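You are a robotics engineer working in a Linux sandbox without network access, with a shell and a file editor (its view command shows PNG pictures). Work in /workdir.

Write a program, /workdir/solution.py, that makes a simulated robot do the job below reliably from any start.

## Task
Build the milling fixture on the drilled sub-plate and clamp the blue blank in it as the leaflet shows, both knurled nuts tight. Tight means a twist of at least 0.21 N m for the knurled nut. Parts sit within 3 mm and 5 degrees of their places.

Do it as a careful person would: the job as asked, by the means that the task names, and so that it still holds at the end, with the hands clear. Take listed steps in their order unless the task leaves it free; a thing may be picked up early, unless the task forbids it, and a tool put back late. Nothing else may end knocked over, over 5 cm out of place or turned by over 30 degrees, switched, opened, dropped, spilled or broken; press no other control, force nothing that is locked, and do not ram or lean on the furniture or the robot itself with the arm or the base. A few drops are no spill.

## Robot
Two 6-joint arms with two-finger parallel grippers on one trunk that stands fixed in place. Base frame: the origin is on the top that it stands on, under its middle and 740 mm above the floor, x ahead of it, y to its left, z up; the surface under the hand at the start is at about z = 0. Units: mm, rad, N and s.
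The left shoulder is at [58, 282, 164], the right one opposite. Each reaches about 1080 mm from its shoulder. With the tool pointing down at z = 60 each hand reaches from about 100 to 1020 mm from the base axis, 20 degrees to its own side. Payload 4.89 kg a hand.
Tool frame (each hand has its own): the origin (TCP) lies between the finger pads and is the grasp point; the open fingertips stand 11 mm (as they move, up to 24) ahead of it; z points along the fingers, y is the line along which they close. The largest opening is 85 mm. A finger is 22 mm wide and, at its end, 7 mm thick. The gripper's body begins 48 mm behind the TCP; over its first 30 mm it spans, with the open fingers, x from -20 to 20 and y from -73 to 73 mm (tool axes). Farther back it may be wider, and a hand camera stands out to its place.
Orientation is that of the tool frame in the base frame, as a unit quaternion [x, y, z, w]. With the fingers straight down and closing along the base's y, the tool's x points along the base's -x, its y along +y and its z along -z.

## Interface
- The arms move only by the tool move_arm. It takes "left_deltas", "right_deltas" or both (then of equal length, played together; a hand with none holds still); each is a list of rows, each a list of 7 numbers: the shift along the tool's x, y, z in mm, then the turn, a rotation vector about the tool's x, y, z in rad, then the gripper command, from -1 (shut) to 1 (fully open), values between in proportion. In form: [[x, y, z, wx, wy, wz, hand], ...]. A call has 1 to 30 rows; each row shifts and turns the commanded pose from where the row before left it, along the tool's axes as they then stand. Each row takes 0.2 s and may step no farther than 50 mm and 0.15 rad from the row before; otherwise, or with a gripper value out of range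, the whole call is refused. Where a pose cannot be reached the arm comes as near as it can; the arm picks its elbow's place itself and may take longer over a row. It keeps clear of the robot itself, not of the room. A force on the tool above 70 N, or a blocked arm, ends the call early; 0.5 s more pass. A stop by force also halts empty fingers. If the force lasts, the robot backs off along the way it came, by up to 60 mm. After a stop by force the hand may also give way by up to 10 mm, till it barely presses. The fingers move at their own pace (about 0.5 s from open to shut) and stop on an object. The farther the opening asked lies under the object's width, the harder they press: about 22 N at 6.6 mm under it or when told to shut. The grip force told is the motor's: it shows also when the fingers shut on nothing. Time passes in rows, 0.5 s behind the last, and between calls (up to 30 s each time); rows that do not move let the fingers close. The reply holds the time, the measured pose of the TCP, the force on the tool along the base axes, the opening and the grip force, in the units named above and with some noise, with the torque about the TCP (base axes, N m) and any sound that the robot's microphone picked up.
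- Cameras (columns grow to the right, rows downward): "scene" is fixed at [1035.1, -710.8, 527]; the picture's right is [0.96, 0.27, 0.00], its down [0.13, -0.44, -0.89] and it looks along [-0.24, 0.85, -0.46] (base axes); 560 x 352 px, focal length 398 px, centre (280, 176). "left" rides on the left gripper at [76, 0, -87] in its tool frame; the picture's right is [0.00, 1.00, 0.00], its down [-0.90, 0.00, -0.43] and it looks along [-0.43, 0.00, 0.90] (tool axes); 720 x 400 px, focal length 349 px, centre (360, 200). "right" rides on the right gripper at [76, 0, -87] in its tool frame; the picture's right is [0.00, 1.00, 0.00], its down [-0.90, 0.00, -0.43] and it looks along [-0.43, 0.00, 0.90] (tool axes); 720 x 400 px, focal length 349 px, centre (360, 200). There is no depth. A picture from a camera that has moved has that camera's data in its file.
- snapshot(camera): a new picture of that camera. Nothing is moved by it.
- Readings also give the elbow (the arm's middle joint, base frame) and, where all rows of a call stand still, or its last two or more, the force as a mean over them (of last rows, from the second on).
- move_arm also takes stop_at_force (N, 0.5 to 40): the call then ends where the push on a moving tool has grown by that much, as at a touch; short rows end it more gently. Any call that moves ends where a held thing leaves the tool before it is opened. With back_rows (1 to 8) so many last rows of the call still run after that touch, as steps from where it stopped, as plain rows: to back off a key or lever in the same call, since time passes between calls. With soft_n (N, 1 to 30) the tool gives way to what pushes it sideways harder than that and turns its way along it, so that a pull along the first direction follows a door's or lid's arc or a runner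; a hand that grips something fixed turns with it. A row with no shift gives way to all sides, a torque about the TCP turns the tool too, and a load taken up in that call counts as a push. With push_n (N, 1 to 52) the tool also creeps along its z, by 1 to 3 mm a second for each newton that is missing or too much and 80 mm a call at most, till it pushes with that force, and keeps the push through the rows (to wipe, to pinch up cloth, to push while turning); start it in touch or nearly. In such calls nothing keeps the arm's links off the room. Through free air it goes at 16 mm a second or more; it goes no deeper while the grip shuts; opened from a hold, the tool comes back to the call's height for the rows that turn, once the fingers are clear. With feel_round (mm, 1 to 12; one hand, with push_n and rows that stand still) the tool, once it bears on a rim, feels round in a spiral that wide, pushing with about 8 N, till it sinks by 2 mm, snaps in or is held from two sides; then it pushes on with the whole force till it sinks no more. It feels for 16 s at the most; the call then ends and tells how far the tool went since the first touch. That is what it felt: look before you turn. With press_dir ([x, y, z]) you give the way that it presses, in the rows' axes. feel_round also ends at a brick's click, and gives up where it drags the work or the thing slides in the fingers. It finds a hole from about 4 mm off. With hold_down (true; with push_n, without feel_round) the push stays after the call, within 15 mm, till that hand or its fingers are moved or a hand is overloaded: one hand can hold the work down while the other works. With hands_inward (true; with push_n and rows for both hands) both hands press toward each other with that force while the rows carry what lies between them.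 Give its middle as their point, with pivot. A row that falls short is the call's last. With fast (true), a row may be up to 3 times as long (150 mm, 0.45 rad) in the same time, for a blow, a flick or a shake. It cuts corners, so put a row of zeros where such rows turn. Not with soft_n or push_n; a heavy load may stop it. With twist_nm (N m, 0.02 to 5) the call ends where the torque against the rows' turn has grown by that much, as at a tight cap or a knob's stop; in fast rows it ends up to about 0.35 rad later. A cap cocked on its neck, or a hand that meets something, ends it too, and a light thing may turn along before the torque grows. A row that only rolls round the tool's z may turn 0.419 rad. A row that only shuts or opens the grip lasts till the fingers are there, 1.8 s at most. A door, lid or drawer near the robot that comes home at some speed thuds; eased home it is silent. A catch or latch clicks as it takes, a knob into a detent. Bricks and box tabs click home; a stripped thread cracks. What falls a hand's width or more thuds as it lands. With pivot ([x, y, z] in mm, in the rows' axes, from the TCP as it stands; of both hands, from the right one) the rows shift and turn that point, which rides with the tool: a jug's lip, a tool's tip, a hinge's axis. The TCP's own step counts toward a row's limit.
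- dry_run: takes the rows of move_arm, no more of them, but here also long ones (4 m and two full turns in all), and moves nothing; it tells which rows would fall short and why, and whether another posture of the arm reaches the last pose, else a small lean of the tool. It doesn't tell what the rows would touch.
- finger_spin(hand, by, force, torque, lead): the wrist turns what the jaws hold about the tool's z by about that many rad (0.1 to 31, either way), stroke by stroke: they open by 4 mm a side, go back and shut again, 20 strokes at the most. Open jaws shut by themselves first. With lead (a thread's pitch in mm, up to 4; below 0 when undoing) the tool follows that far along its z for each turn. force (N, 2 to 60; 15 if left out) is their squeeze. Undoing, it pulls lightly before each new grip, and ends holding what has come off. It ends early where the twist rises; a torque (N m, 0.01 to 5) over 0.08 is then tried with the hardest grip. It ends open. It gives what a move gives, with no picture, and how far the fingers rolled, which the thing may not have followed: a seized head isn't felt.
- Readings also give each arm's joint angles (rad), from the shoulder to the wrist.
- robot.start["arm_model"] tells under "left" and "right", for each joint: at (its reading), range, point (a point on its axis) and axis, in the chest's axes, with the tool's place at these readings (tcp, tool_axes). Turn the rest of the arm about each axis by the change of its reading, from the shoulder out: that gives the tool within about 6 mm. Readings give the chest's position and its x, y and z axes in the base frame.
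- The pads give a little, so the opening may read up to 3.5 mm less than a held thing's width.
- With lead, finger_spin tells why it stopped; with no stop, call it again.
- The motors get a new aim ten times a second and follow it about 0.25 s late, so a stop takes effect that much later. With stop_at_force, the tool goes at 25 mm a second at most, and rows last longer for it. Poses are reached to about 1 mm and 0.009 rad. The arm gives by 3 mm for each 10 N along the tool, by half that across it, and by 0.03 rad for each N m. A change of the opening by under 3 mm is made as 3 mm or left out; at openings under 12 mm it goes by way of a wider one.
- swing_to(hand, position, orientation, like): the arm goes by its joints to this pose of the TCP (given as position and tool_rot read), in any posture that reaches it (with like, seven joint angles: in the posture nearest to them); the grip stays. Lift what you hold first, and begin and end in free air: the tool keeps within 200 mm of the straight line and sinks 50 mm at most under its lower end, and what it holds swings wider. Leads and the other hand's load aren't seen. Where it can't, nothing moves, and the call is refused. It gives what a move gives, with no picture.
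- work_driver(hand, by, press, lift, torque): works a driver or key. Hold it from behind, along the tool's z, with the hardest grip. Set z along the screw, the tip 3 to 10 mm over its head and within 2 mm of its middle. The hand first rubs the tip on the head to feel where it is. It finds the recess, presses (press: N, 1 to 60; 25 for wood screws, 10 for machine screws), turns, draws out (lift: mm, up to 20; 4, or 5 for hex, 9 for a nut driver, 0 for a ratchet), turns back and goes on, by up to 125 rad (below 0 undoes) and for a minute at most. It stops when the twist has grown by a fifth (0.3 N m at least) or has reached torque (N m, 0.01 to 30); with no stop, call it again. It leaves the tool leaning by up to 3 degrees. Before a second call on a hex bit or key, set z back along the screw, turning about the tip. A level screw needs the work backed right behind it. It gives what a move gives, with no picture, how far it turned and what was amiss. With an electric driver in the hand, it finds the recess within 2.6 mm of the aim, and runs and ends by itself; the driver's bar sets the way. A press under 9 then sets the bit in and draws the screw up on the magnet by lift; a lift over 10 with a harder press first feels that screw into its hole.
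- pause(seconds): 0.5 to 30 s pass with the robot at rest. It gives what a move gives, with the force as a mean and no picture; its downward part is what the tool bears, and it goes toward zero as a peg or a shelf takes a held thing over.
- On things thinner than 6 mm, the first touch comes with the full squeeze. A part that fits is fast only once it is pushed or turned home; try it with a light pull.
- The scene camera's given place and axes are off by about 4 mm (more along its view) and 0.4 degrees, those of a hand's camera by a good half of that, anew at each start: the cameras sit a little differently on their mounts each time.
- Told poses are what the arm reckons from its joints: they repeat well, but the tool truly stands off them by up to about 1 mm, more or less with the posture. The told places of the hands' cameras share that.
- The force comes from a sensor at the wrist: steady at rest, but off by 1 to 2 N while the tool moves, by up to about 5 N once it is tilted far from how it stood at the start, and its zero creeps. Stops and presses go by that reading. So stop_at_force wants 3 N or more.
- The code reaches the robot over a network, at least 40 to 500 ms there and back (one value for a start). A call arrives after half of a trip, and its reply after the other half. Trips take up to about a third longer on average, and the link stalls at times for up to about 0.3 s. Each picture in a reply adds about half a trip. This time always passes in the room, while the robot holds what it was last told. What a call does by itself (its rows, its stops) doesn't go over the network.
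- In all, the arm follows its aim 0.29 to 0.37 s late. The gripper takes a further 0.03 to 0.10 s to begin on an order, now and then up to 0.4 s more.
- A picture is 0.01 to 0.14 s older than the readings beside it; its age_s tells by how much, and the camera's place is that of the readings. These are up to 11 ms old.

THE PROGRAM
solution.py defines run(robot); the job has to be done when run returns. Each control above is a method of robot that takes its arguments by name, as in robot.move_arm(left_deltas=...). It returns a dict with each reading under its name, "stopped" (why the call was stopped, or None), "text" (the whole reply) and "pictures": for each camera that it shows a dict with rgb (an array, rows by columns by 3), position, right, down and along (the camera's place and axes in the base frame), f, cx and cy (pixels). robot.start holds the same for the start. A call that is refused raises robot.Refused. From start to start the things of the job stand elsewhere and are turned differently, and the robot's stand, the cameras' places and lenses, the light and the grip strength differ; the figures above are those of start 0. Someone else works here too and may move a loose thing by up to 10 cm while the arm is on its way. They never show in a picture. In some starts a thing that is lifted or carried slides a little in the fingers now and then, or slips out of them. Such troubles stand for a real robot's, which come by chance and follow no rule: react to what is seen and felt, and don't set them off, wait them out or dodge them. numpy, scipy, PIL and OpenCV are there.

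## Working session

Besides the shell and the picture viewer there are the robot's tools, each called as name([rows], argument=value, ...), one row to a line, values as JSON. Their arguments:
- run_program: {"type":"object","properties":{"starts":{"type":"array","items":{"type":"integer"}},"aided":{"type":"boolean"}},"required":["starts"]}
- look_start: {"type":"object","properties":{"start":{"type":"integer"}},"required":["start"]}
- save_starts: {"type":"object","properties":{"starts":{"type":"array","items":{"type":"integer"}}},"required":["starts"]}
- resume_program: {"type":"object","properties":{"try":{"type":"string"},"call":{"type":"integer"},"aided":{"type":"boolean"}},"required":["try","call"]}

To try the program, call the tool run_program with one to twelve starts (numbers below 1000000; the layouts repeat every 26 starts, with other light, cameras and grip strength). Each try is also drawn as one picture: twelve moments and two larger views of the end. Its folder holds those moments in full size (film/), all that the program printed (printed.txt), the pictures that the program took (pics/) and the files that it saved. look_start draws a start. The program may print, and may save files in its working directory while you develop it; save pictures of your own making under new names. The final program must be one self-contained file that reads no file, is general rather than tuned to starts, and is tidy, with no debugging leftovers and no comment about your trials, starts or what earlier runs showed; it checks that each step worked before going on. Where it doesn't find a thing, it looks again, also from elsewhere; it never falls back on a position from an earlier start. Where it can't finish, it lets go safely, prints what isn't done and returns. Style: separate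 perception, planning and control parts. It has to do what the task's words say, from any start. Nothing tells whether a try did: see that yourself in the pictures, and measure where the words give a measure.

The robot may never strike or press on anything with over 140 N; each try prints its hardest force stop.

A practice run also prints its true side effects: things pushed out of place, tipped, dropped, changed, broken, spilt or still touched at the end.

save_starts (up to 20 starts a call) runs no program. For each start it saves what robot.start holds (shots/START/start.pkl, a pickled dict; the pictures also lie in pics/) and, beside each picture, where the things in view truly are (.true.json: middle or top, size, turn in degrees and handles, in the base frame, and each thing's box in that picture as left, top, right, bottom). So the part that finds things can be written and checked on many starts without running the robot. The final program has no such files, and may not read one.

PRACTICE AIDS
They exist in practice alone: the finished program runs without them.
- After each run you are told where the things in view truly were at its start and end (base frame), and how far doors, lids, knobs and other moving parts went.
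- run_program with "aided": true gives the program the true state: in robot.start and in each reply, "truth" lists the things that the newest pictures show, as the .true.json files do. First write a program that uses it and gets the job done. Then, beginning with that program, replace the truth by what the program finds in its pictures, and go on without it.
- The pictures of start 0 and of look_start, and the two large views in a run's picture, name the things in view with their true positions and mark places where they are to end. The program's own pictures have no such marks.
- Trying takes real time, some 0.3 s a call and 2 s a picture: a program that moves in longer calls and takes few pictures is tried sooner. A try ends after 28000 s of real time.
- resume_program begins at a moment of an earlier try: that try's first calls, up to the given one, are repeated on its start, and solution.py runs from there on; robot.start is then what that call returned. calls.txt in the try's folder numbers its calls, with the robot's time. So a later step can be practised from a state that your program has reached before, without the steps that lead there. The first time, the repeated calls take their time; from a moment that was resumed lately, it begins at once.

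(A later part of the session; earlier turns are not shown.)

```bash
cd /workdir && ls && cat build.sh && wc -l src/* && cat src/a_geometry.py
```

```text
build.sh
dev
pics
runs
shots
solution.py
src
src_v1
start0
tab.py
#!/bin/bash
# build.sh [final]
cd /workdir; cat src/*.py > solution.py
[ "$1" = final ] || cat dev/debug.py >> solution.py
python3 -c "import ast;ast.parse(open('solution.py').read())" && wc -l solution.py
  326 src/a_geometry.py
  562 src/b_perception.py
  415 src/c_planning.py
  130 src/d_control.py
  522 src/e_job.py
 1955 total
"""Builds the milling fixture on the sub-plate and clamps the blank in it.

The file has five parts: geometry (shapes of the parts), perception (finding them in the hand
cameras' pictures), planning (reach and clearance), control (guarded motions) and the job itself.
Lengths are in mm, angles in rad, forces in N; poses are 4 x 4 matrices in the base frame.
"""
import itertools
from collections import Counter
from contextlib import suppress
from copy import copy
from dataclasses import dataclass, field
from functools import cache, cached_property

import cv2
import numpy as np
from scipy.optimize import least_squares
from scipy.spatial import ConvexHull
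from scipy.spatial.transform import Rotation

# ======================================================================================
# Geometry
# ======================================================================================

UP = np.array([0.0, 0.0, 1.0])
TOOL_DOWN = np.diag([-1.0, 1.0, -1.0])
deg = np.radians


def unit(v):
    return v / np.maximum(np.linalg.norm(v, axis=-1, keepdims=True), 1e-9)


def wrap(angle):
    return (angle + np.pi) % (2 * np.pi) - np.pi


def turn(vector):
    return Rotation.from_rotvec(np.asarray(vector, float)).as_matrix()


def turn_vector(matrix):
    return Rotation.from_matrix(matrix).as_rotvec()


def pose(position=(0, 0, 0), rotation=None):
    result = np.eye(4)
    result[:3, 3] = position
    if rotation is not None:
        result[:3, :3] = rotation
    return result


def flat_pose(x, y, z=0.0, yaw=0.0):
    return pose((x, y, z), turn((0, 0, yaw)))


def shifted(frame, shift):
    """The pose moved along the base axes."""
    return pose(frame[:3, 3] + shift, frame[:3, :3])


def raised(frame, height):
    return shifted(frame, height * UP)


def backed(tool, distance):
    return shifted(tool, -distance * tool[:3, 2])


def inverse(frame):
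    return pose(-frame[:3, :3].T @ frame[:3, 3], frame[:3, :3].T)


def apply(frame, points):
    return np.asarray(points, float) @ frame[:3, :3].T + frame[:3, 3]


def on_all(frames, points):
    """Points placed by each of several poses."""
    return points @ frames[:, :3, :3].transpose(0, 2, 1) + frames[:, None, :3, 3]


def yaw_of(frame):
    return np.arctan2(frame[1, 0], frame[0, 0])


def apart(a, b):
    """Horizontal distance of two poses."""
    return float(np.linalg.norm(a[:2, 3] - b[:2, 3]))


def align(a, b):
    """The smallest rotation that takes direction a to direction b."""
    axis = np.cross(a, b)
    return turn(unit(axis) * np.arctan2(np.linalg.norm(axis), a @ b))


class Round:
    """An upright cylinder or cone, from radius r at z0 to r_top at z1."""

    def __init__(self, r, z0, z1, r_top=None, at=(0.0, 0.0), rims=(True, True)):
        self.r, self.z0, self.z1 = r, z0, z1
        self.r_top = r if r_top is None else r_top
        self.at, self.rims = np.array(at, float), rims
        self.corners = np.vstack([circle(*at, z0, r, 8.0), circle(*at, z1, self.r_top, 8.0)])[:, :3]

    def distance(self, points):
        side = np.linalg.norm(points[..., :2] - self.at, axis=-1) - max(self.r, self.r_top)
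        end = np.maximum(self.z0 - points[..., 2], points[..., 2] - self.z1)
        return np.hypot(np.maximum(side, 0), np.maximum(end, 0)) + np.minimum(np.maximum(side, end), 0)

    def hides(self, eye, points, grow):
        ray, start = points - eye, eye[:2] - self.at
        a, b = (ray[:, :2] ** 2).sum(1) + 1e-9, ray[:, :2] @ start
        square = b * b - a * (start @ start - (min(self.r, self.r_top) + grow) ** 2)
        root = np.sqrt(np.maximum(square, 0))
        ends = (np.array([[self.z0 - grow], [self.z1 + grow]]) - eye[2]) / (ray[:, 2] + 1e-9)
        enter = np.maximum((-b - root) / a, ends.min(0))
        leave = np.minimum((-b + root) / a, ends.max(0))
        return (square > 0) & (np.maximum(enter, 0) < np.minimum(leave, 1))

    def edges(self, eye, step):
        found = [circle(*self.at, z, r, step)
                 for z, r, drawn in zip((self.z0, self.z1), (self.r, self.r_top), self.rims) if drawn]
        toward = eye[:2] - self.at
        spread = np.arccos(min(1.0, self.r / max(np.linalg.norm(toward), 1e-6)))
        for sign in (-1, 1):
            angle = np.arctan2(toward[1], toward[0]) + sign * spread
            way = np.array([np.cos(angle), np.sin(angle)])
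            found.append(segment((*(self.at + way * self.r), self.z0),
                                 (*(self.at + way * self.r_top), self.z1), step))
        return found


class Block:
    """The convex hull of some corners."""

    BEVELS = unit(np.array([v for v in itertools.product((-2, -1, 0, 1, 2), repeat=3)
                            if max(map(abs, v)) == 2], float))

    def __init__(self, corners, drawn=True):
        self.corners = np.array(corners, float)
        hull = ConvexHull(self.corners)
        self.faces = np.unique(hull.equations.round(6), axis=0)
        self.normals = np.vstack([self.faces[:, :3], self.BEVELS])
        self.support = (self.corners @ self.normals.T).max(0)
        on_face = np.abs(self.corners @ self.faces[:, :3].T + self.faces[:, 3]) < 0.01
        pairs = itertools.combinations(range(len(self.corners)), 2) if drawn else ()
        self.lines = [self.corners[[i, j]] for i, j in pairs if (on_face[i] & on_face[j]).sum() >= 2]

    def distance(self, points):
        return (points @ self.normals.T - self.support).max(-1)

    def hides(self, eye, points, grow):
        height = self.faces[:, :3] @ eye + self.faces[:, 3] - grow
        rate = (points - eye) @ self.faces[:, :3].T + 1e-9
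        crossing = -height / rate
        enter = np.where(rate < 0, crossing, 0).max(1)
        leave = np.where(rate > 0, crossing, 1).min(1)
        return np.maximum(enter, 0) < np.minimum(leave, 1)

    def edges(self, eye, step):
        return [segment(a, b, step) for a, b in self.lines]


def box(half_x, half_y, z0, z1, drawn=True):
    return Block(list(itertools.product((-half_x, half_x), (-half_y, half_y), (z0, z1))), drawn)


def circle(x, y, z, r, step):
    """A level circle in short pieces, each a row of its middle and its span."""
    angle = np.linspace(0, 2 * np.pi, max(16, int(2 * np.pi * r / step)), endpoint=False)
    cos, sin, zero = r * np.cos(angle), r * np.sin(angle), np.zeros_like(angle)
    return np.stack([x + cos, y + sin, z + zero, -sin * angle[1], cos * angle[1], zero], 1)


def segment(a, b, step):
    """A straight line in short pieces, each a row of its middle and its span."""
    a, b = np.array(a, float), np.array(b, float)
    count = int(np.clip(np.linalg.norm(b - a) / step, 1, 40))
    share = (np.arange(count)[:, None] + 0.5) / count
    return np.hstack([a + share * (b - a), np.tile((b - a) / count, (count, 1))])


class Shape:
    """Convex solids, with the rims of holes as (x, y, z, radius) and further lines as pairs of ends."""

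    def __init__(self, solids, holes=(), lines=(), step=1.5):
        self.solids, self.step = solids, step
        self.marks = [circle(*hole, 1.5) for hole in holes] + [segment(*line, step) for line in lines]
        self.bores = np.array([hole[:2] for hole in holes] + [s.at for s in solids if isinstance(s, Round)])
        self.corners = corners = np.vstack([solid.corners for solid in solids])
        self.low, self.high = corners.min(0), corners.max(0)
        self.middle = (self.low + self.high) / 2
        self.radius = np.linalg.norm(self.high - self.low) / 2
        self.skin = np.vstack([edge[:, :3] for solid in solids for edge in solid.edges(UP * 1e3, 8.0)]
                              + [segment(*line, 8.0)[:, :3] for line in lines]
                              + [corners] + [(x, y, self.low[2]) for x, y, _, _ in holes])

    def distance(self, points):
        return np.min([solid.distance(points) for solid in self.solids], axis=0)

    def hides(self, eye, points, grow):
        return np.any([solid.hides(eye, points, grow) for solid in self.solids], axis=0)

    def outline(self, eye):
        """The pieces (n x 6) of the edges that show from the eye."""
        edges = np.vstack([edge for solid in self.solids for edge in solid.edges(eye, self.step)] + self.marks)
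        return edges[~self.hides(eye, edges[:, :3] + 1.5 * unit(eye - edges[:, :3]), -0.25)]


# The sub-plate's frame: origin on the table, x along its length toward the single rest button.
PLATE_TOP, STUD_TOP, RACK_TOP, SHANK = 24.0, 90.0, 18.0, 12.0
BUTTON_HOLES = [(58.0, 0.0), (-58.0, -16.0), (-58.0, 16.0)]
PIN_HOLES = [(24.0, 0.0), (-24.0, 0.0)]
POST_HOLES = [(128.0, 0.0), (-128.0, 0.0)]
STUDS = [(92.0, 0.0), (-92.0, 0.0)]
RACK_HOLES = [(x, y) for x in (-66.0, -22.0, 22.0, 66.0) for y in (-25.0, 25.0)]
SCREWS = [(x, y) for x in (-145.0, 145.0) for y in (-47.0, 47.0)]
STRAP_STUD_HOLE, STRAP_HEEL_HOLE = 5.0, -31.0
STAND_TOP, STAND_FOOT, STAND_HEEL = np.array([(-55.5, 0.0, 264.5), (98.0, 0.0, 0.0), (-97.3, 0.0, 2.0)])
STAND_SIDE = np.array([0.0, 214.0, 0.0])
STAND_LINES = ([(edge - STAND_SIDE, edge + STAND_SIDE) for edge in (STAND_TOP, STAND_FOOT, STAND_HEEL)]
               + [(STAND_FOOT + side, end + side) for end in (STAND_TOP, STAND_HEEL)
                  for side in (STAND_SIDE, -STAND_SIDE)])


def peg(*solids):
    """A part whose origin is the shoulder above its shank."""
    return Shape([Round(3.9, -SHANK + 1, 0, rims=(True, False)), *solids])


def across(points, half_width):
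    return [(x, sign * half_width, z) for x, z in points for sign in (-1, 1)]


# Loose parts have their origin in the middle of their underside; a strap's nose points along x.
SHAPES = {
    "plate": Shape([box(160, 62, 0, PLATE_TOP)] + [Round(4, PLATE_TOP, STUD_TOP - 3, at=at) for at in STUDS],
                   [(*at, PLATE_TOP - 0.7, 4.5) for at in BUTTON_HOLES + PIN_HOLES + POST_HOLES]
                   + [(*at, PLATE_TOP + 0.2, 6.0) for at in SCREWS], step=4),
    "rack": Shape([box(88, 45, 0, RACK_TOP)], [(*at, RACK_TOP - 0.5, 4.5) for at in RACK_HOLES], step=4),
    "button": peg(Round(8, 0, 12)),
    "pin": peg(Round(8, 0, 10), Round(5, 10, 24, rims=(True, False)), Round(5, 24, 28, 3.5, rims=(False, True))),
    "post": peg(Round(10, 0, 36), Round(3, 36, 43)),
    "blank": Shape([box(72, 27, 0, 24)], [(*at, 23.5, 5.7) for at in PIN_HOLES], step=3),
    "strap": Shape([Block(across([(-43, 0), (-43, 12), (23, 0), (23, 12)], 13) + across([(43, 0), (43, 5)], 9))],
                   [(STRAP_STUD_HOLE, 0, 11.7, 5.5), (STRAP_HEEL_HOLE, 0, 11.7, 4.5)], step=2),
    "washer": Shape([Round(11.5, 0, 8)], [(0, 0, 7.7, 4.7)]),
    "nut": Shape([Round(10, 0, 6, rims=(True, False)), Round(15, 6, 18)], [(0, 0, 17.7, 4.2)]),
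    "stand": Shape([Block(across([(98, 0), (-54.3, 265), (-56.7, 263.6), (95, 0)], 214), drawn=False),
                    box(96, 214, 0, 2, drawn=False),
                    Block(across([(90, 0), (-90, 0), (-40, 228)], 135), drawn=False)], lines=STAND_LINES, step=10),
}
PEGS, BLOCKS = ("button", "pin", "post"), ("blank", "strap")


@dataclass(eq=False)
class Body:
    """A thing in the room, where it was last seen."""
    kind: str
    pose: np.ndarray
    shape: Shape = field(default=None, repr=False)

    def __post_init__(self):
        self.shape = self.shape or SHAPES[self.kind]

    @property
    def middle(self):
        return apply(self.pose, self.shape.middle)

    def distance(self, points, radii=0.0, horizon=40.0):
        """Distance from spheres; beyond the horizon it is that of the bounding box."""
        local = apply(inverse(self.pose), points)
        outside = np.maximum(np.maximum(self.shape.low - local, local - self.shape.high), 0)
        result = np.sqrt((outside ** 2).sum(-1))
        near = result - radii < horizon
        if near.any():
            result[near] = self.shape.distance(local[near])
        return result - radii


def support_gap(shape, frames, bodies):
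    """How far a part hovers at each pose; below zero, how deep it sinks in, holes and studs aside."""
    points = on_all(np.asarray(frames), shape.skin)
    gap = points[..., 2].min(1)
    for body in bodies:
        clear = body.distance(points, horizon=10.0)
        sunk = clear < 0
        if sunk.any() and len(body.shape.bores):
            local = apply(inverse(body.pose), points[sunk])[:, None, :2]
            clear[sunk] *= np.linalg.norm(local - body.shape.bores, axis=2).min(1) > 5.5
        gap = np.minimum(gap, clear.min(1))
    return gap


def is_upright(frame):
    return abs(frame[2, 2]) > 0.995


def fingertip(gap):
    """How far the fingertips stand ahead of the TCP; the linkage carries them forward as they shut."""
    return np.sqrt(57.5 ** 2 - (gap / 2 - 5.7) ** 2) - 33.0


def finger_spheres(gap):
    """Both fingers as spheres (x, y, z, radius) in the tool frame."""
    half, tip = gap / 2, fingertip(gap)
    one = [(x, half + y, tip, 0) for x in (-11, 0, 11) for y in (0, 7)]
    one += [(x, half + 3.7, tip - z, 3.7) for x in (-7.4, -2.5, 2.5, 7.4) for z in (3.7, 9, 15, 21, 27, 33)]
    one += [(x, half + 7, tip - z, 6.5) for x in (-4.5, 4.5) for z in (12, 20, 28, 36)]
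    one += [(x, half + 24, tip - 50, 10) for x in (-5, 5)]
    for share in (0.0, 0.3, 0.6):
        one += [(x, (half + 9) * (1 - share) + 13 * share, (tip - 46) * (1 - share) - 78 * share, 9)
                for x in (-11, 0, 11)]
    for share in (0.35, 0.7, 1.0):
        one.append((0, (half + 24) * (1 - share) + (55 + gap / 12) * share,
                    (tip - 50) * (1 - share) - (63 + gap / 3.6) * share, 14))
    one = np.array(one, float)
    return np.vstack([one, one * (1, -1, 1, 1)])


PALM_SPHERES = np.array([(0, -24, -74, 22), (0, 24, -74, 22), (0, 0, -68, 21), (0, 0, -120, 46),
                         (0, 0, -160, 44), (0, 0, -200, 44), (0, 0, -245, 48), (0, 0, -270, 44),
                         (80, -9, -92, 21), (80, 9, -92, 21), (55, 0, -108, 12),
                         (-46, -10, -98, 24), (-46, 10, -98, 24)], float)
```

```bash
cd /workdir && cat src/b_perception.py
```

```text
# ======================================================================================
# Perception
# ======================================================================================

class View:
    """One picture, with its camera's pose (x right, y down, z along) and the hand that took it."""

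    def __init__(self, picture, mount_error=np.eye(4), tool=None, gap=85.0, palette=None):
        axes = np.stack([picture["right"], picture["down"], picture["along"]], 1)
        self.told = pose(picture["position"], Rotation.from_matrix(axes).as_matrix())
        self.camera = self.told @ mount_error
        self.f, self.centre = picture["f"], np.array([picture["cx"], picture["cy"]]) - 0.5
        self.rgb = cv2.GaussianBlur(picture["rgb"].astype(np.float32), (0, 0), 0.7)
        self.size = np.array(self.rgb.shape[1::-1])
        self.tool, self.gap, self.palette = tool, gap, palette

    @property
    def eye(self):
        return self.camera[:3, 3]

    def pixels(self, local):
        """Pixels of points given in the camera's frame."""
        return self.centre + self.f * local[..., :2] / np.maximum(local[..., 2:], 1.0)

    def project(self, points):
        return self.pixels(apply(inverse(self.camera), points))

    def on_level(self, pixels, z):
        """Where the rays through these pixels meet a level plane."""
        flat = (np.asarray(pixels, float) - self.centre) / self.f
        rays = np.concatenate([flat, np.ones_like(flat[..., :1])], -1) @ self.camera[:3, :3].T
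        return self.eye + rays * ((z - self.eye[2]) / np.minimum(rays[..., 2:], -1e-3))

    def sample(self, pixels, image=None):
        pixels = pixels.astype(np.float32)
        return cv2.remap(self.rgb if image is None else image, pixels[..., 0], pixels[..., 1],
                         cv2.INTER_LINEAR, borderMode=cv2.BORDER_REPLICATE)

    def hand_mask(self, margin=1.0):
        """The pixels that the fingers cover."""
        mask = np.zeros(self.rgb.shape[:2], np.uint8)
        if self.tool is not None:
            spheres = finger_spheres(self.gap)
            local = apply(inverse(self.camera) @ self.tool, spheres[:, :3])
            radii = self.f * (spheres[:, 3] + margin) * np.linalg.norm(local, axis=1) / local[:, 2] ** 2
            for (u, v), radius, depth in zip(self.pixels(local), radii, local[:, 2]):
                if depth > 20:
                    cv2.circle(mask, (round(u), round(v)), round(radius), 1, -1)
        return mask > 0

    def shows(self, points, blockers=()):
        """Which points lie in the picture with neither a finger nor a body before them."""
        pixels = self.project(points)
        clear = np.all((pixels > 3) & (pixels < self.size - 4), axis=1)
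        if self.tool is not None:
            spheres = finger_spheres(self.gap)
            centres = apply(self.tool, spheres[:, :3]) - self.eye
            length = np.linalg.norm(points - self.eye, axis=1, keepdims=True)
            along = np.clip(((points - self.eye) / length) @ centres.T, 0, length)
            reach = ((points - self.eye) / length) @ centres.T
            square = (centres ** 2).sum(1) - 2 * along * reach + along ** 2
            clear &= np.all(square > (spheres[:, 3] + 1.3) ** 2, axis=1)
        for body in blockers:
            back = inverse(body.pose)
            lifted = points + 3.0 * unit(self.eye - points)
            clear &= ~body.shape.hides(apply(back, self.eye), apply(back, lifted), 0.4)
        return clear & (points[:, 2] > -3)

    def visible_edges(self, shape, frame, blockers):
        edges = shape.outline(apply(inverse(frame), self.eye))
        return edges[self.shows(apply(frame, edges[:, :3]), blockers)] if len(edges) else edges

    def edge_pixels(self, edges, to_camera):
        """Pixels of edge points, and the edges' normals in the picture."""
        pixels = self.pixels(apply(to_camera, edges[:, :3]))
        tangents = unit(self.pixels(apply(to_camera, edges[:, :3] + 0.2 * edges[:, 3:])) - pixels)
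        return pixels, tangents[:, ::-1] * (1, -1)

    def contrast(self, pixels, normals):
        """How strongly the colour changes along the normals, relative to the brightness there."""
        before, after = self.sample(pixels - 0.8 * normals), self.sample(pixels + 0.8 * normals)
        return np.linalg.norm(after - before, axis=-1) / ((after + before).mean(-1) / 2 + 45)

    @cached_property
    def edge_maps(self):
        """For each of some directions, how surely each pixel lies on an edge with that normal."""
        right, down = (cv2.Sobel(self.rgb, -1, *order, scale=0.2) for order in ((1, 0), (0, 1)))
        brightness = self.rgb.mean(2) + 45
        return np.array([edge_support(np.linalg.norm(right * np.cos(a) + down * np.sin(a), axis=2) / brightness)
                         for a in np.arange(12) * np.pi / 12], np.float32)

    def agreement(self, edges, frame, shifts):
        """For each shift (base axes), the share of the pieces of an outline that lie on edges."""
        edges = edges[::1 + len(edges) // 120]
        _, normals = self.edge_pixels(edges, inverse(self.camera) @ frame)
        ways = np.round(np.arctan2(normals[:, 1], normals[:, 0]) * 12 / np.pi).astype(int) % 12
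        local = apply(inverse(self.camera) @ frame, edges[:, :3])[None] + (shifts @ self.camera[:3, :3])[:, None]
        pixels = np.clip(np.round(self.pixels(local)), 0, self.size - 1).astype(int)
        return self.edge_maps[ways, pixels[..., 1], pixels[..., 0]].mean(1)


EDGE_CONTRAST = 0.10


def edge_support(contrast):
    return contrast ** 2 / (contrast ** 2 + EDGE_CONTRAST ** 2)


def nearest_edges(view, pixels, normals, reach):
    """Offset of the best edge within reach along each normal, and how sure that edge is."""
    offsets = np.arange(-reach - 0.5, reach + 0.6, 0.5)
    contrast = view.contrast(pixels[:, None] + offsets[None, :, None] * normals[:, None], normals[:, None])
    left, middle, right = contrast[:, :-2], contrast[:, 1:-1], contrast[:, 2:]
    merit = np.sqrt(middle) * ((middle >= left) & (middle > right)) * np.exp(-(offsets[1:-1] / reach) ** 2)
    rows, best = np.arange(len(pixels)), merit.argmax(1)
    left, middle, right = left[rows, best], middle[rows, best], right[rows, best]
    fine = 0.25 * (right - left) / np.maximum(2 * middle - left - right, 1e-6)
    return offsets[1:-1][best] + np.clip(fine, -0.5, 0.5), edge_support(middle) * (merit[rows, best] > 0)


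def fit_edges(views, edges, to_camera, spread, reaches=(4, 3, 2, 2, 1.5)):
    """Fits parameters, zero at first, so that each view's edges lie on edges of its picture.

    to_camera(parameters, view) places the edges before the camera; spread is the parameters'
    standard deviation before the fit. Returns the parameters and the share of edges matched.
    """
    spread = np.asarray(spread, float)
    values, quality = np.zeros(len(spread)), 0.0
    pairs = [(view, part) for view, part in zip(views, edges) if len(part)]
    for reach in reaches if pairs else ():
        slopes, offsets, weights = [], [], []
        for view, part in pairs:
            pixels, normals = view.edge_pixels(part, to_camera(values, view))
            offset, weight = nearest_edges(view, pixels, normals, reach)
            moved = [view.pixels(apply(to_camera(values + nudge, view), part[:, :3]))
                     for nudge in np.diag(spread * 0.01)]
            slopes.append(np.stack([((m - pixels) * normals).sum(1) * 100 for m in moved], 1))
            offsets.append(offset)
            weights.append(weight)
        slope, offset, weight = np.vstack(slopes), np.concatenate(offsets), np.concatenate(weights)
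        step = np.zeros(len(spread))
        for _ in range(5):
            trust = weight / (1 + ((offset - slope @ step) / (0.35 * reach)) ** 2)
            step = np.linalg.solve((slope.T * trust) @ slope + np.eye(len(spread)),
                                   (slope.T * trust) @ offset - values / spread)
        values = values + step * spread
        quality = float(np.mean(weight * np.exp(-0.5 * ((offset - slope @ step) / 0.8) ** 2)))
    return values, quality


def nudged(frame, values, axes=np.eye(3), about=None):
    """The pose shifted by values[:3] and turned by values[3:], both along the given axes."""
    about = frame[:3, 3] if about is None else about
    rotation = turn(axes @ values[3:])
    return pose(about + axes @ values[:3] + rotation @ (frame[:3, 3] - about), rotation @ frame[:3, :3])


def best_shift(view, shape, frame, blockers, shifts):
    """The shift (of those given, base axes) that brings a shape's outline best onto edges."""
    edges = view.visible_edges(shape, frame, blockers)
    if len(edges) < 12:
        return frame, 0.0
    scores = view.agreement(edges, frame, shifts)
    return shifted(frame, shifts[scores.argmax()]), float(scores.max())


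def grid(span, step, a=(1, 0, 0), b=(0, 1, 0)):
    ticks = np.arange(-round(span / step), round(span / step) + 1) * step
    return (ticks[:, None, None] * np.array(a) + ticks[None, :, None] * np.array(b)).reshape(-1, 3)


def refine(views, shape, frame, blockers, spread, axes=np.eye(3), about=None, reaches=(4, 3, 2, 2, 1.5)):
    """Fits a pose to the pictures; spread holds the uncertainty of its three shifts and turns."""
    edges = [view.visible_edges(shape, frame, blockers) for view in views]
    if sum(map(len, edges)) < 12:
        return frame, 0.0
    values, quality = fit_edges(views, edges, lambda v, view: inverse(view.camera) @ nudged(frame, v, axes, about),
                                np.maximum(spread, 1e-6), reaches)
    return nudged(frame, values, axes, about), quality


def locate(view, kind, frame, blockers, span=5.0, yaw_span=0.0):
    """Finds a resting part close to where it is expected. Returns its pose and the fit's quality."""
    shape = SHAPES[kind]
    step = max(0.7, np.linalg.norm(frame[:3, 3] - view.eye) / view.f * 1.3)
    yaws = np.linspace(-yaw_span, yaw_span, 1 + 2 * int(yaw_span / deg(2)))
    tries = [best_shift(view, shape, nudged(frame, np.array([0, 0, 0, 0, 0, yaw])), blockers, grid(span, step))
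             for yaw in yaws]
    frame = max(tries, key=lambda found: found[1])[0]
    return refine([view], shape, frame, blockers, (3, 3, 0.1, 0, 0, 0.05 if yaw_span else 0), reaches=(2.5, 2, 1.5))


def dark_spots(view):
    """Pixels of small round spots that are much darker than what surrounds them."""
    grey = view.rgb.mean(2)
    around = cv2.morphologyEx(grey, cv2.MORPH_CLOSE, np.ones((25, 25), np.uint8))
    count, _, stats, centres = cv2.connectedComponentsWithStats((grey < 0.62 * around).astype(np.uint8))
    width, height, area = stats[1:, 2], stats[1:, 3], stats[1:, 4]
    keep = (area > 12) & (area < 500) & (area > 0.55 * width * height) & (np.abs(np.log(width / height)) < 0.6)
    return centres[1:][keep]


def find_plate(view):
    """The sub-plate's pose from its pattern of holes, or None."""
    pattern = np.array(BUTTON_HOLES + PIN_HOLES + POST_HOLES + SCREWS) @ (1, 1j)
    spots = view.on_level(dark_spots(view), PLATE_TOP)[:, :2] @ (1, 1j)
    best, most = None, 7.0
    for i, j in itertools.permutations(range(len(spots)), 2):
        for m, n in ((3, 6), (4, 5), (0, 4), (5, 6), (7, 10), (8, 9)):
            factor = (spots[j] - spots[i]) / (pattern[n] - pattern[m])
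            if abs(abs(factor) - 1) < 0.035:
                origin = spots[i] - factor * pattern[m]
                miss = np.abs(origin + factor * pattern[:, None] - spots).min(1)
                matched = np.exp(-(miss / 4) ** 2).sum()
                if matched > most:
                    best, most = flat_pose(origin.real, origin.imag, 0, np.angle(factor)), matched
    return best


def calibrate(views, plate, blockers):
    """Finds how a hand's camera truly sits on its mount, from several views of the sub-plate.

    Returns that error as a pose in the camera's frame, the plate's pose and the fit's quality.
    """
    shape, spread = SHAPES["plate"], np.array([2.5] * 3 + [0.005] * 3 + [4, 4, 0.05, 1e-4, 1e-4, 0.02])
    points, pixels = [], []
    for view in views:
        seen = locate(view, "plate", plate, blockers, span=9, yaw_span=deg(2))[0]
        seen = refine([view], shape, seen, blockers, (3, 3, 3, 0.005, 0.005, 0.01), reaches=(4, 4, 3, 2, 1.5))[0]
        points.append(view.visible_edges(shape, seen, blockers))
        pixels.append(view.project(apply(seen, points[-1][:, :3])))

    def to_camera(values, view):
        return inverse(view.told @ nudged(np.eye(4), values[:6])) @ nudged(plate, values[6:])

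    def misfit(scaled):
        errors = [view.pixels(apply(to_camera(scaled * spread, view), edges[:, :3])) - wanted
                  for view, edges, wanted in zip(views, points, pixels)]
        return np.concatenate([error.ravel() * 0.3 for error in errors] + [scaled])

    rough = least_squares(misfit, np.zeros(12)).x * spread
    fine, quality = fit_edges(views, points, lambda v, view: to_camera(rough + v, view), spread / 2, (2, 1.5, 1.5))
    return nudged(np.eye(4), (rough + fine)[:6]), nudged(plate, (rough + fine)[6:]), quality


def hue(rgb):
    """Red and blue against green, which shade hardly changes."""
    logs = np.log(rgb + 10.0)
    return logs[..., ::2] - logs[..., 1:2]


@dataclass
class Palette:
    """The hues of the table and of bare metal, as one camera sees them."""
    table: np.ndarray
    metal: np.ndarray

    @classmethod
    def around(cls, view, plate):
        points = grid(220, 10)
        inside = (abs(points[:, 0]) < 150) & (abs(points[:, 1]) < 55)
        beside = (abs(points[:, 1]) > 85) & (abs(points[:, 1]) < 130)
        samples = [apply(plate, points[beside]), apply(plate, points[inside] + PLATE_TOP * UP)]
        return cls(*(np.median(hue(view.sample(view.project(p[view.shows(p)])[None])[0]), axis=0) for p in samples))

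    def classes(self, view):
        """Masks of the pixels that are grey or warm, blue, and red."""
        hues = hue(cv2.GaussianBlur(view.rgb, (0, 0), 0.8))
        way = self.metal - self.table
        greyness = (hues - self.table) @ way / (way @ way)
        red = hues[..., 0] - self.metal[0] > 0.45
        return greyness > 0.55, (hues[..., 1] - self.table[1] > 0.2) & (greyness < 0.3), red


def footprint(view, bodies, grow=3, solids=slice(None)):
    """The pixels that these bodies cover."""
    mask = np.zeros(view.rgb.shape[:2], np.uint8)
    for body in bodies:
        for solid in body.shape.solids[solids]:
            local = apply(inverse(view.camera) @ body.pose, solid.corners)
            if local[:, 2].min() > 10:
                cv2.fillConvexPoly(mask, cv2.convexHull(view.pixels(local).clip(-2e4, 2e4).astype(np.int32)), 1)
    return cv2.dilate(mask, np.ones((2 * grow + 1,) * 2, np.uint8)) > 0


def blobs(view, mask, level):
    """The mask's patches as rectangles on a level: pose (x along the longer side), length, width."""
    mask = cv2.morphologyEx((mask & ~view.hand_mask(2.0)).astype(np.uint8), cv2.MORPH_OPEN, np.ones((3, 3), np.uint8))
    for contour in cv2.findContours(mask, cv2.RETR_EXTERNAL, cv2.CHAIN_APPROX_SIMPLE)[0]:
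        if cv2.contourArea(contour) > 25:
            centre, sides, angle = cv2.minAreaRect(view.on_level(contour[:, 0], level)[:, :2].astype(np.float32))
            yield flat_pose(*centre, 0, deg(angle + 90 * (sides[1] > sides[0]))), max(sides), min(sides)


GOOD_FIT = 0.45


def find_loose(view, fixed):
    """The blank, straps, washers and nuts that lie on the table, as (quality, Body)."""
    grey, blue, _ = view.palette.classes(view)
    free = ~footprint(view, fixed)
    guesses = [[("blank", frame)] for frame, length, width in blobs(view, blue & free, 12)
               if 100 < length < 190 and 35 < width < 95]
    for frame, length, width in blobs(view, grey & free, 10):
        if 62 < length < 115 and 16 < width < 50:
            guesses.append([("strap", frame), ("strap", frame @ flat_pose(0, 0, 0, np.pi))])
        elif 15 < length < 55 and width > 12:
            guesses.append([("washer", frame), ("nut", frame)])
    found = []
    for options in guesses:
        fits = [(kind, *locate(view, kind, frame, fixed, *SEARCH[kind])) for kind, frame in options]
        kind, frame, quality = max(fits, key=lambda fit: fit[2])
        if quality > GOOD_FIT:
            found.append((quality, Body(kind, frame)))
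    return found


SEARCH = {"blank": (16, deg(8)), "strap": (12, deg(8)), "washer": (7, 0), "nut": (12, 0)}


def find_rack(view):
    """The red rack that holds the pegs, or None."""
    for frame, length, width in blobs(view, view.palette.classes(view)[2], RACK_TOP / 2):
        if 150 < length < 230 and 70 < width < 130:
            frame, quality = locate(view, "rack", frame, [], 14, deg(4))
            if quality > GOOD_FIT:
                return Body("rack", frame)
    return None


def find_pegs(view, rack, counts):
    """The pegs that stand in the rack; the more intricate kinds claim their places first."""
    holes = [rack.pose @ pose((*at, RACK_TOP)) for at in RACK_HOLES]
    found = []
    for kind in ("post", "pin", "button"):
        fits = sorted((locate(view, kind, hole, [rack], 4.0) for hole in holes), key=lambda fit: -fit[1])
        wanted = len(found) + counts[kind]
        for frame, quality in fits:
            if len(found) < wanted and quality > GOOD_FIT and all(apart(frame, b.pose) > 25 for b in found):
                found.append(Body(kind, frame))
    return found


def accounted_for(view, bodies):
    """The pixels in which the fingers and the known bodies explain any edge."""
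    flat = [body for body in bodies if body.kind in ("plate", "rack", "blank")]
    mask = view.hand_mask(2.5)
    for body in bodies:
        before = [other for other in flat if other is not body and other.middle[2] > body.middle[2] + 10]
        own = footprint(view, [body], 2, slice(body in flat, None)).astype(np.uint8)
        edges = view.visible_edges(body.shape, body.pose, before) if body in flat else ()
        if len(edges):
            ends = [view.project(apply(body.pose, edges[:, :3] + half * edges[:, 3:])) for half in (-0.6, 0.6)]
            cv2.polylines(own, np.round(np.stack(ends, 1)).astype(np.int32), False, 1, 5)
            for rim in (apply(body.pose, mark[:, :3]) for mark in body.shape.marks):
                if view.shows(rim, before).all():
                    cv2.fillConvexPoly(own, np.round(view.project(rim)).astype(np.int32), 1)
        if body not in flat and not view.shows(apply(body.pose, body.shape.skin), before).any():
            continue
        mask |= own > 0
    return mask


def find_strays(view, bodies):
    """Points where something small shows that is not a known body, the most distinct first."""
    grey, blue, _ = view.palette.classes(view)
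    known, covered = accounted_for(view, bodies), footprint(view, bodies, 2)
    edges = (view.edge_maps.max(0) > 0.7) & ~known
    mask = cv2.morphologyEx(((edges & covered) | ((grey | blue) & ~covered & ~known)).astype(np.uint8),
                            cv2.MORPH_CLOSE, cv2.getStructuringElement(cv2.MORPH_ELLIPSE, (11, 11)))
    found = []
    for contour in cv2.findContours(mask, cv2.RETR_LIST, cv2.CHAIN_APPROX_SIMPLE)[0]:
        if cv2.contourArea(contour, True) >= 0 or contour.min() < 1 or np.any(contour > view.size - 2):
            continue
        patch = cv2.drawContours(np.zeros_like(mask), [contour], 0, 1, -1)
        bulk = cv2.moments(cv2.distanceTransform(patch, cv2.DIST_L2, 3) ** 2)
        centre = np.array([bulk["m10"], bulk["m01"]]) / bulk["m00"]
        ray = np.array([view.on_level(centre, z) for z in np.arange(110.0, 7.0, -2.0)])
        landed = np.min([body.distance(ray) for body in bodies], axis=0) < 8
        point = ray[landed.argmax() if landed.any() else -1]
        scale, sides = np.linalg.norm(point - view.eye) / view.f, cv2.minAreaRect(contour)[1]
        if min(sides) * scale > 6 and 11 < max(sides) * scale < 190:
            found.append((edges[patch > 0].sum() * scale ** 2, point))
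    return [point for weight, point in sorted(found, key=lambda item: -item[0]) if weight > 25]


@cache
def attitudes(kind):
    """Rotations that cover the ways in which a dropped part may come to lie."""
    if kind not in BLOCKS:
        return [turn((0, 0, yaw)) @ turn((0, tilt, 0)) for tilt in deg(np.arange(0, 181, 15))
                for yaw in np.linspace(0, 2 * np.pi, 1 + int(36 * np.sin(tilt)), endpoint=False)]
    rolls, yaws = ((0, 25, -25, 90), np.arange(0, 180, 4)) if kind == "blank" else (
        (0, 25, -25, 90, -90, 155, -155, 180), np.arange(0, 360, 6))
    tilts = list(itertools.product((0, 20, -20, 42, -42), rolls)) + [(-90, 0)]
    return [Rotation.from_euler("ZYX", (yaw, *tilt), degrees=True).as_matrix() for yaw in yaws for tilt in tilts]


def identify(views, kind, point, bodies, guesses=()):
    """Fits a part that lies near a point, in any attitude, to views from several sides.

    Guesses are poses that are tried in any case. Returns the pose and the fit's quality.
    """
    shape, sharp, coarse = SHAPES[kind], [], []
    for view in views:
        known = accounted_for(view, bodies)
        sharp.append((view, (view.edge_maps.max(0) > 0.7) & ~known))
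        coarse.append(copy(view))
        coarse[-1].edge_maps = np.array([cv2.GaussianBlur(layer, (0, 0), 1.2)
                                         for layer in np.where(known, np.float32(0.2), view.edge_maps)])
    near = [body for body in bodies if body.distance(point[None])[0] < 2 * shape.radius + 80]

    def agreement(frame, shifts, some_views):
        return sum(view.agreement(shape.outline(apply(inverse(frame), view.eye)), frame, shifts) for view in some_views)

    def rests(frames):
        gap = support_gap(shape, frames, near)
        return np.exp(-(np.minimum(gap, 0) / 5) ** 2) * (0.7 + 0.3 * np.exp(-(np.maximum(gap, 0) / 5) ** 2))

    def sideways(frame):
        shifts = grid(16 + 0.2 * shape.radius, 1.6)
        scores = agreement(frame, shifts, coarse[:1])
        return shifted(frame, shifts[scores.argmax()]), scores.max()

    def in_depth(frame):
        ray = views[0].eye - apply(frame, shape.middle)
        shifts = (np.arange(3.0, 112.0, 1.5) - apply(frame, shape.middle)[2])[:, None] * ray / ray[2]
        scores = agreement(frame, shifts, coarse)
        best = np.argsort(-scores)[:8]
        scores = scores[best] * rests([shifted(frame, shift) for shift in shifts[best]])
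        return shifted(frame, shifts[best[scores.argmax()]]), scores.max()

    def judged(frame):
        part = Body(kind, frame)
        return frame, rests([frame])[0] * np.mean([explains(view, novel, part, near) for view, novel in sharp])

    def polished(frame):
        for reaches in ((5, 4, 3), (3, 2, 2, 1.5)):
            spread = (3, 3, 3, 0.12, 0.12, 0.12 * (kind in BLOCKS))
            frame = refine(views, shape, frame, near, spread, frame[:3, :3], apply(frame, shape.middle), reaches)[0]
        return judged(frame)

    def settled(frame):
        frame = lowered(shape, squared(kind, frame), near)
        spread = (3, 3, 0, 0, 0, 0.1 * (kind in BLOCKS or not is_upright(frame)))
        frame, quality = judged(refine(views, shape, frame, near, spread, about=apply(frame, shape.middle))[0])
        return frame, 1.15 * quality

    fits = [(pose(point - rotation @ shape.middle, rotation), 0.0) for rotation in attitudes(kind)]
    for stage, count in ((sideways, None), (in_depth, 250), (polished, 30)):
        fits = sorted((stage(frame) for frame, _ in fits[:count]), key=lambda fit: -fit[1])
    fits[1:] = map(settled, [*guesses, *(frame for frame, _ in fits[:8])])
    frame, quality = max(fits, key=lambda fit: fit[1])
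    return standard(kind, frame), quality


def explains(view, novel, part, bodies):
    """How well a part's outline lies on edges, and how few of the novel edges it leaves beside it."""
    outline = part.shape.outline(apply(inverse(part.pose), view.eye))
    edges = view.visible_edges(part.shape, part.pose, bodies)
    if len(edges) < 12:
        return 0.2
    offset, weight = nearest_edges(view, *view.edge_pixels(edges, inverse(view.camera) @ part.pose), 1.5)
    matched = (weight * np.exp(-0.5 * (offset / 0.8) ** 2)).sum() + 0.3 * (len(outline) - len(edges))
    covered = (novel & footprint(view, [part], 2)).sum() / (1.0 + (novel & footprint(view, [part], 10)).sum())
    return matched / len(outline) * covered


def turned_in_place(kind, frame, rotation):
    """The part turned about its middle to a new attitude."""
    middle = SHAPES[kind].middle
    return pose(apply(frame, middle) - rotation @ middle, rotation)


def standard(kind, frame):
    """Of the poses in which a part looks the same, the one with its z and then its x uppermost."""
    if kind in ("blank", "washer") and frame[2, 2] < 0:
        frame = turned_in_place(kind, frame, frame[:3, :3] @ turn((np.pi, 0, 0)))
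    if kind not in BLOCKS and not is_upright(frame):
        frame = frame @ flat_pose(0, 0, 0, np.arctan2(frame[2, 1], frame[2, 0]))
    return frame


def squared(kind, frame):
    """The part set square to the table if it nearly is."""
    frame = standard(kind, frame)
    axis = frame[:3, np.abs(frame[2, :3]).argmax()]
    if abs(axis[2]) < np.cos(deg(14)):
        return frame
    return turned_in_place(kind, frame, align(axis * np.sign(axis[2]), UP) @ frame[:3, :3])


def lowered(shape, frame, bodies):
    """The part moved up or down a little, to where it bears on something."""
    frames = [raised(frame, height) for height in np.arange(6.0, -5.0, -0.25)]
    sunk = support_gap(shape, frames, bodies) < -0.2
    return frames[sunk.argmax() - 1] if sunk.any() and not sunk[0] else frame


def stand_quality(view, frame):
    """How well a leaflet stand's lines lie on edges, be they faint; the weaker lines count most."""
    shares = []
    for line in STAND_LINES:
        edges = segment(*line, 8.0)
        edges = edges[view.shows(apply(frame, edges[:, :3]), [Body("stand", frame)])]
        if len(edges) > 5:
            pixels, normals = view.edge_pixels(edges, inverse(view.camera) @ frame)
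            spots = pixels[None] + np.arange(-1.5, 1.6, 0.5)[:, None, None] * normals
            change = np.linalg.norm(np.median(view.sample(spots + normals) - view.sample(spots - normals), axis=1), axis=1)
            steady = edge_support(2.5 * change.max() / (view.sample(spots).mean() + 45))
            shares.append(min(steady, edge_support(2.5 * view.contrast(spots, normals[None]).max(0)).mean()))
    return float(np.mean(sorted(shares)[:3])) if len(shares) >= 4 else 0.0


def refit_stand(view, frame):
    for _ in range(2):
        frame = refine([view], SHAPES["stand"], frame, [], (8, 8, 0.05, 0, 0, 0.03), reaches=(5, 4, 3, 2))[0]
    return frame, stand_quality(view, frame)


def find_stand(view, others):
    """The leaflet stand that the view shows best, fitted from one of its long level edges, or None."""
    grey = np.clip(view.rgb.mean(2), 0, 255).astype(np.uint8)
    segments = cv2.createLineSegmentDetector().detect(grey)[0]
    segments = np.zeros((0, 2, 2)) if segments is None else segments.reshape(-1, 2, 2)
    segments = segments[np.argsort(-np.linalg.norm(segments[:, 0] - segments[:, 1], axis=1))[:30]]
    shape, guesses = SHAPES["stand"], []
    for ends, edge in itertools.product(segments, (STAND_TOP, STAND_FOOT, STAND_HEEL)):
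        a, b = view.on_level(ends, edge[2])
        spare = STAND_SIDE[1] + 15 - np.linalg.norm(b - a) / 2
        for quarter in (-1, 1) if 0 < spare < 185 else ():
            yaw = np.arctan2(b[1] - a[1], b[0] - a[0]) + quarter * np.pi / 2
            slides = np.linspace(-spare, spare, 101)[:, None] * unit(b - a)
            guesses.append(best_shift(view, shape, flat_pose(*(a + b) / 2, yaw) @ pose(-edge), [], slides))
    plausible = [frame for frame, _ in sorted(guesses, key=lambda guess: -guess[1])
                 if view.shows(apply(frame, STAND_TOP + np.outer((-0.8, 0.8), STAND_SIDE))).all()
                 and all(other.distance(apply(frame, shape.skin)).min() > 5 for other in others)]
    fits = [refit_stand(view, frame) for frame in plausible[:12]]
    frame, quality = max(fits, key=lambda fit: fit[1], default=(None, 0.0))
    return Body("stand", frame) if quality > GOOD_FIT else None


def find_held(view, load):
    """Where a held part sits in the tool frame, even if it has slid down, and the fit's quality.

    One view does not tell depth, so a small offset is laid to the grasp and a large one to a slide.
    """
    axes, grasp = view.tool[:3, :3], view.tool @ load.pose
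    pads = apply(view.tool, (0, 0, fingertip(view.gap) - 6))
    spread = (1.0, 0.4, 0.3, 0.002, 0.0004 * load.shape.radius, 0.004)

    def fitted(slide):
        guess = raised(grasp, -slide)
        frame, quality = refine([view], load.shape, guess, [], spread, axes, pads, (8, 5, 4, 3, 2, 1.5))
        offset = apply(frame @ inverse(guess), pads) - pads
        return quality - 0.025 * (offset @ axes[:, 0]) ** 2 - 0.16 * (slide > 0), frame, quality

    slides = (0, 3, 4.5, 6, 8, 10, 12, 14) if load.kind in BLOCKS or unit(view.eye - pads)[2] < 0.95 else (0,)
    _, frame, quality = max(map(fitted, slides), key=lambda fit: fit[0])
    return inverse(view.tool) @ frame, quality
```

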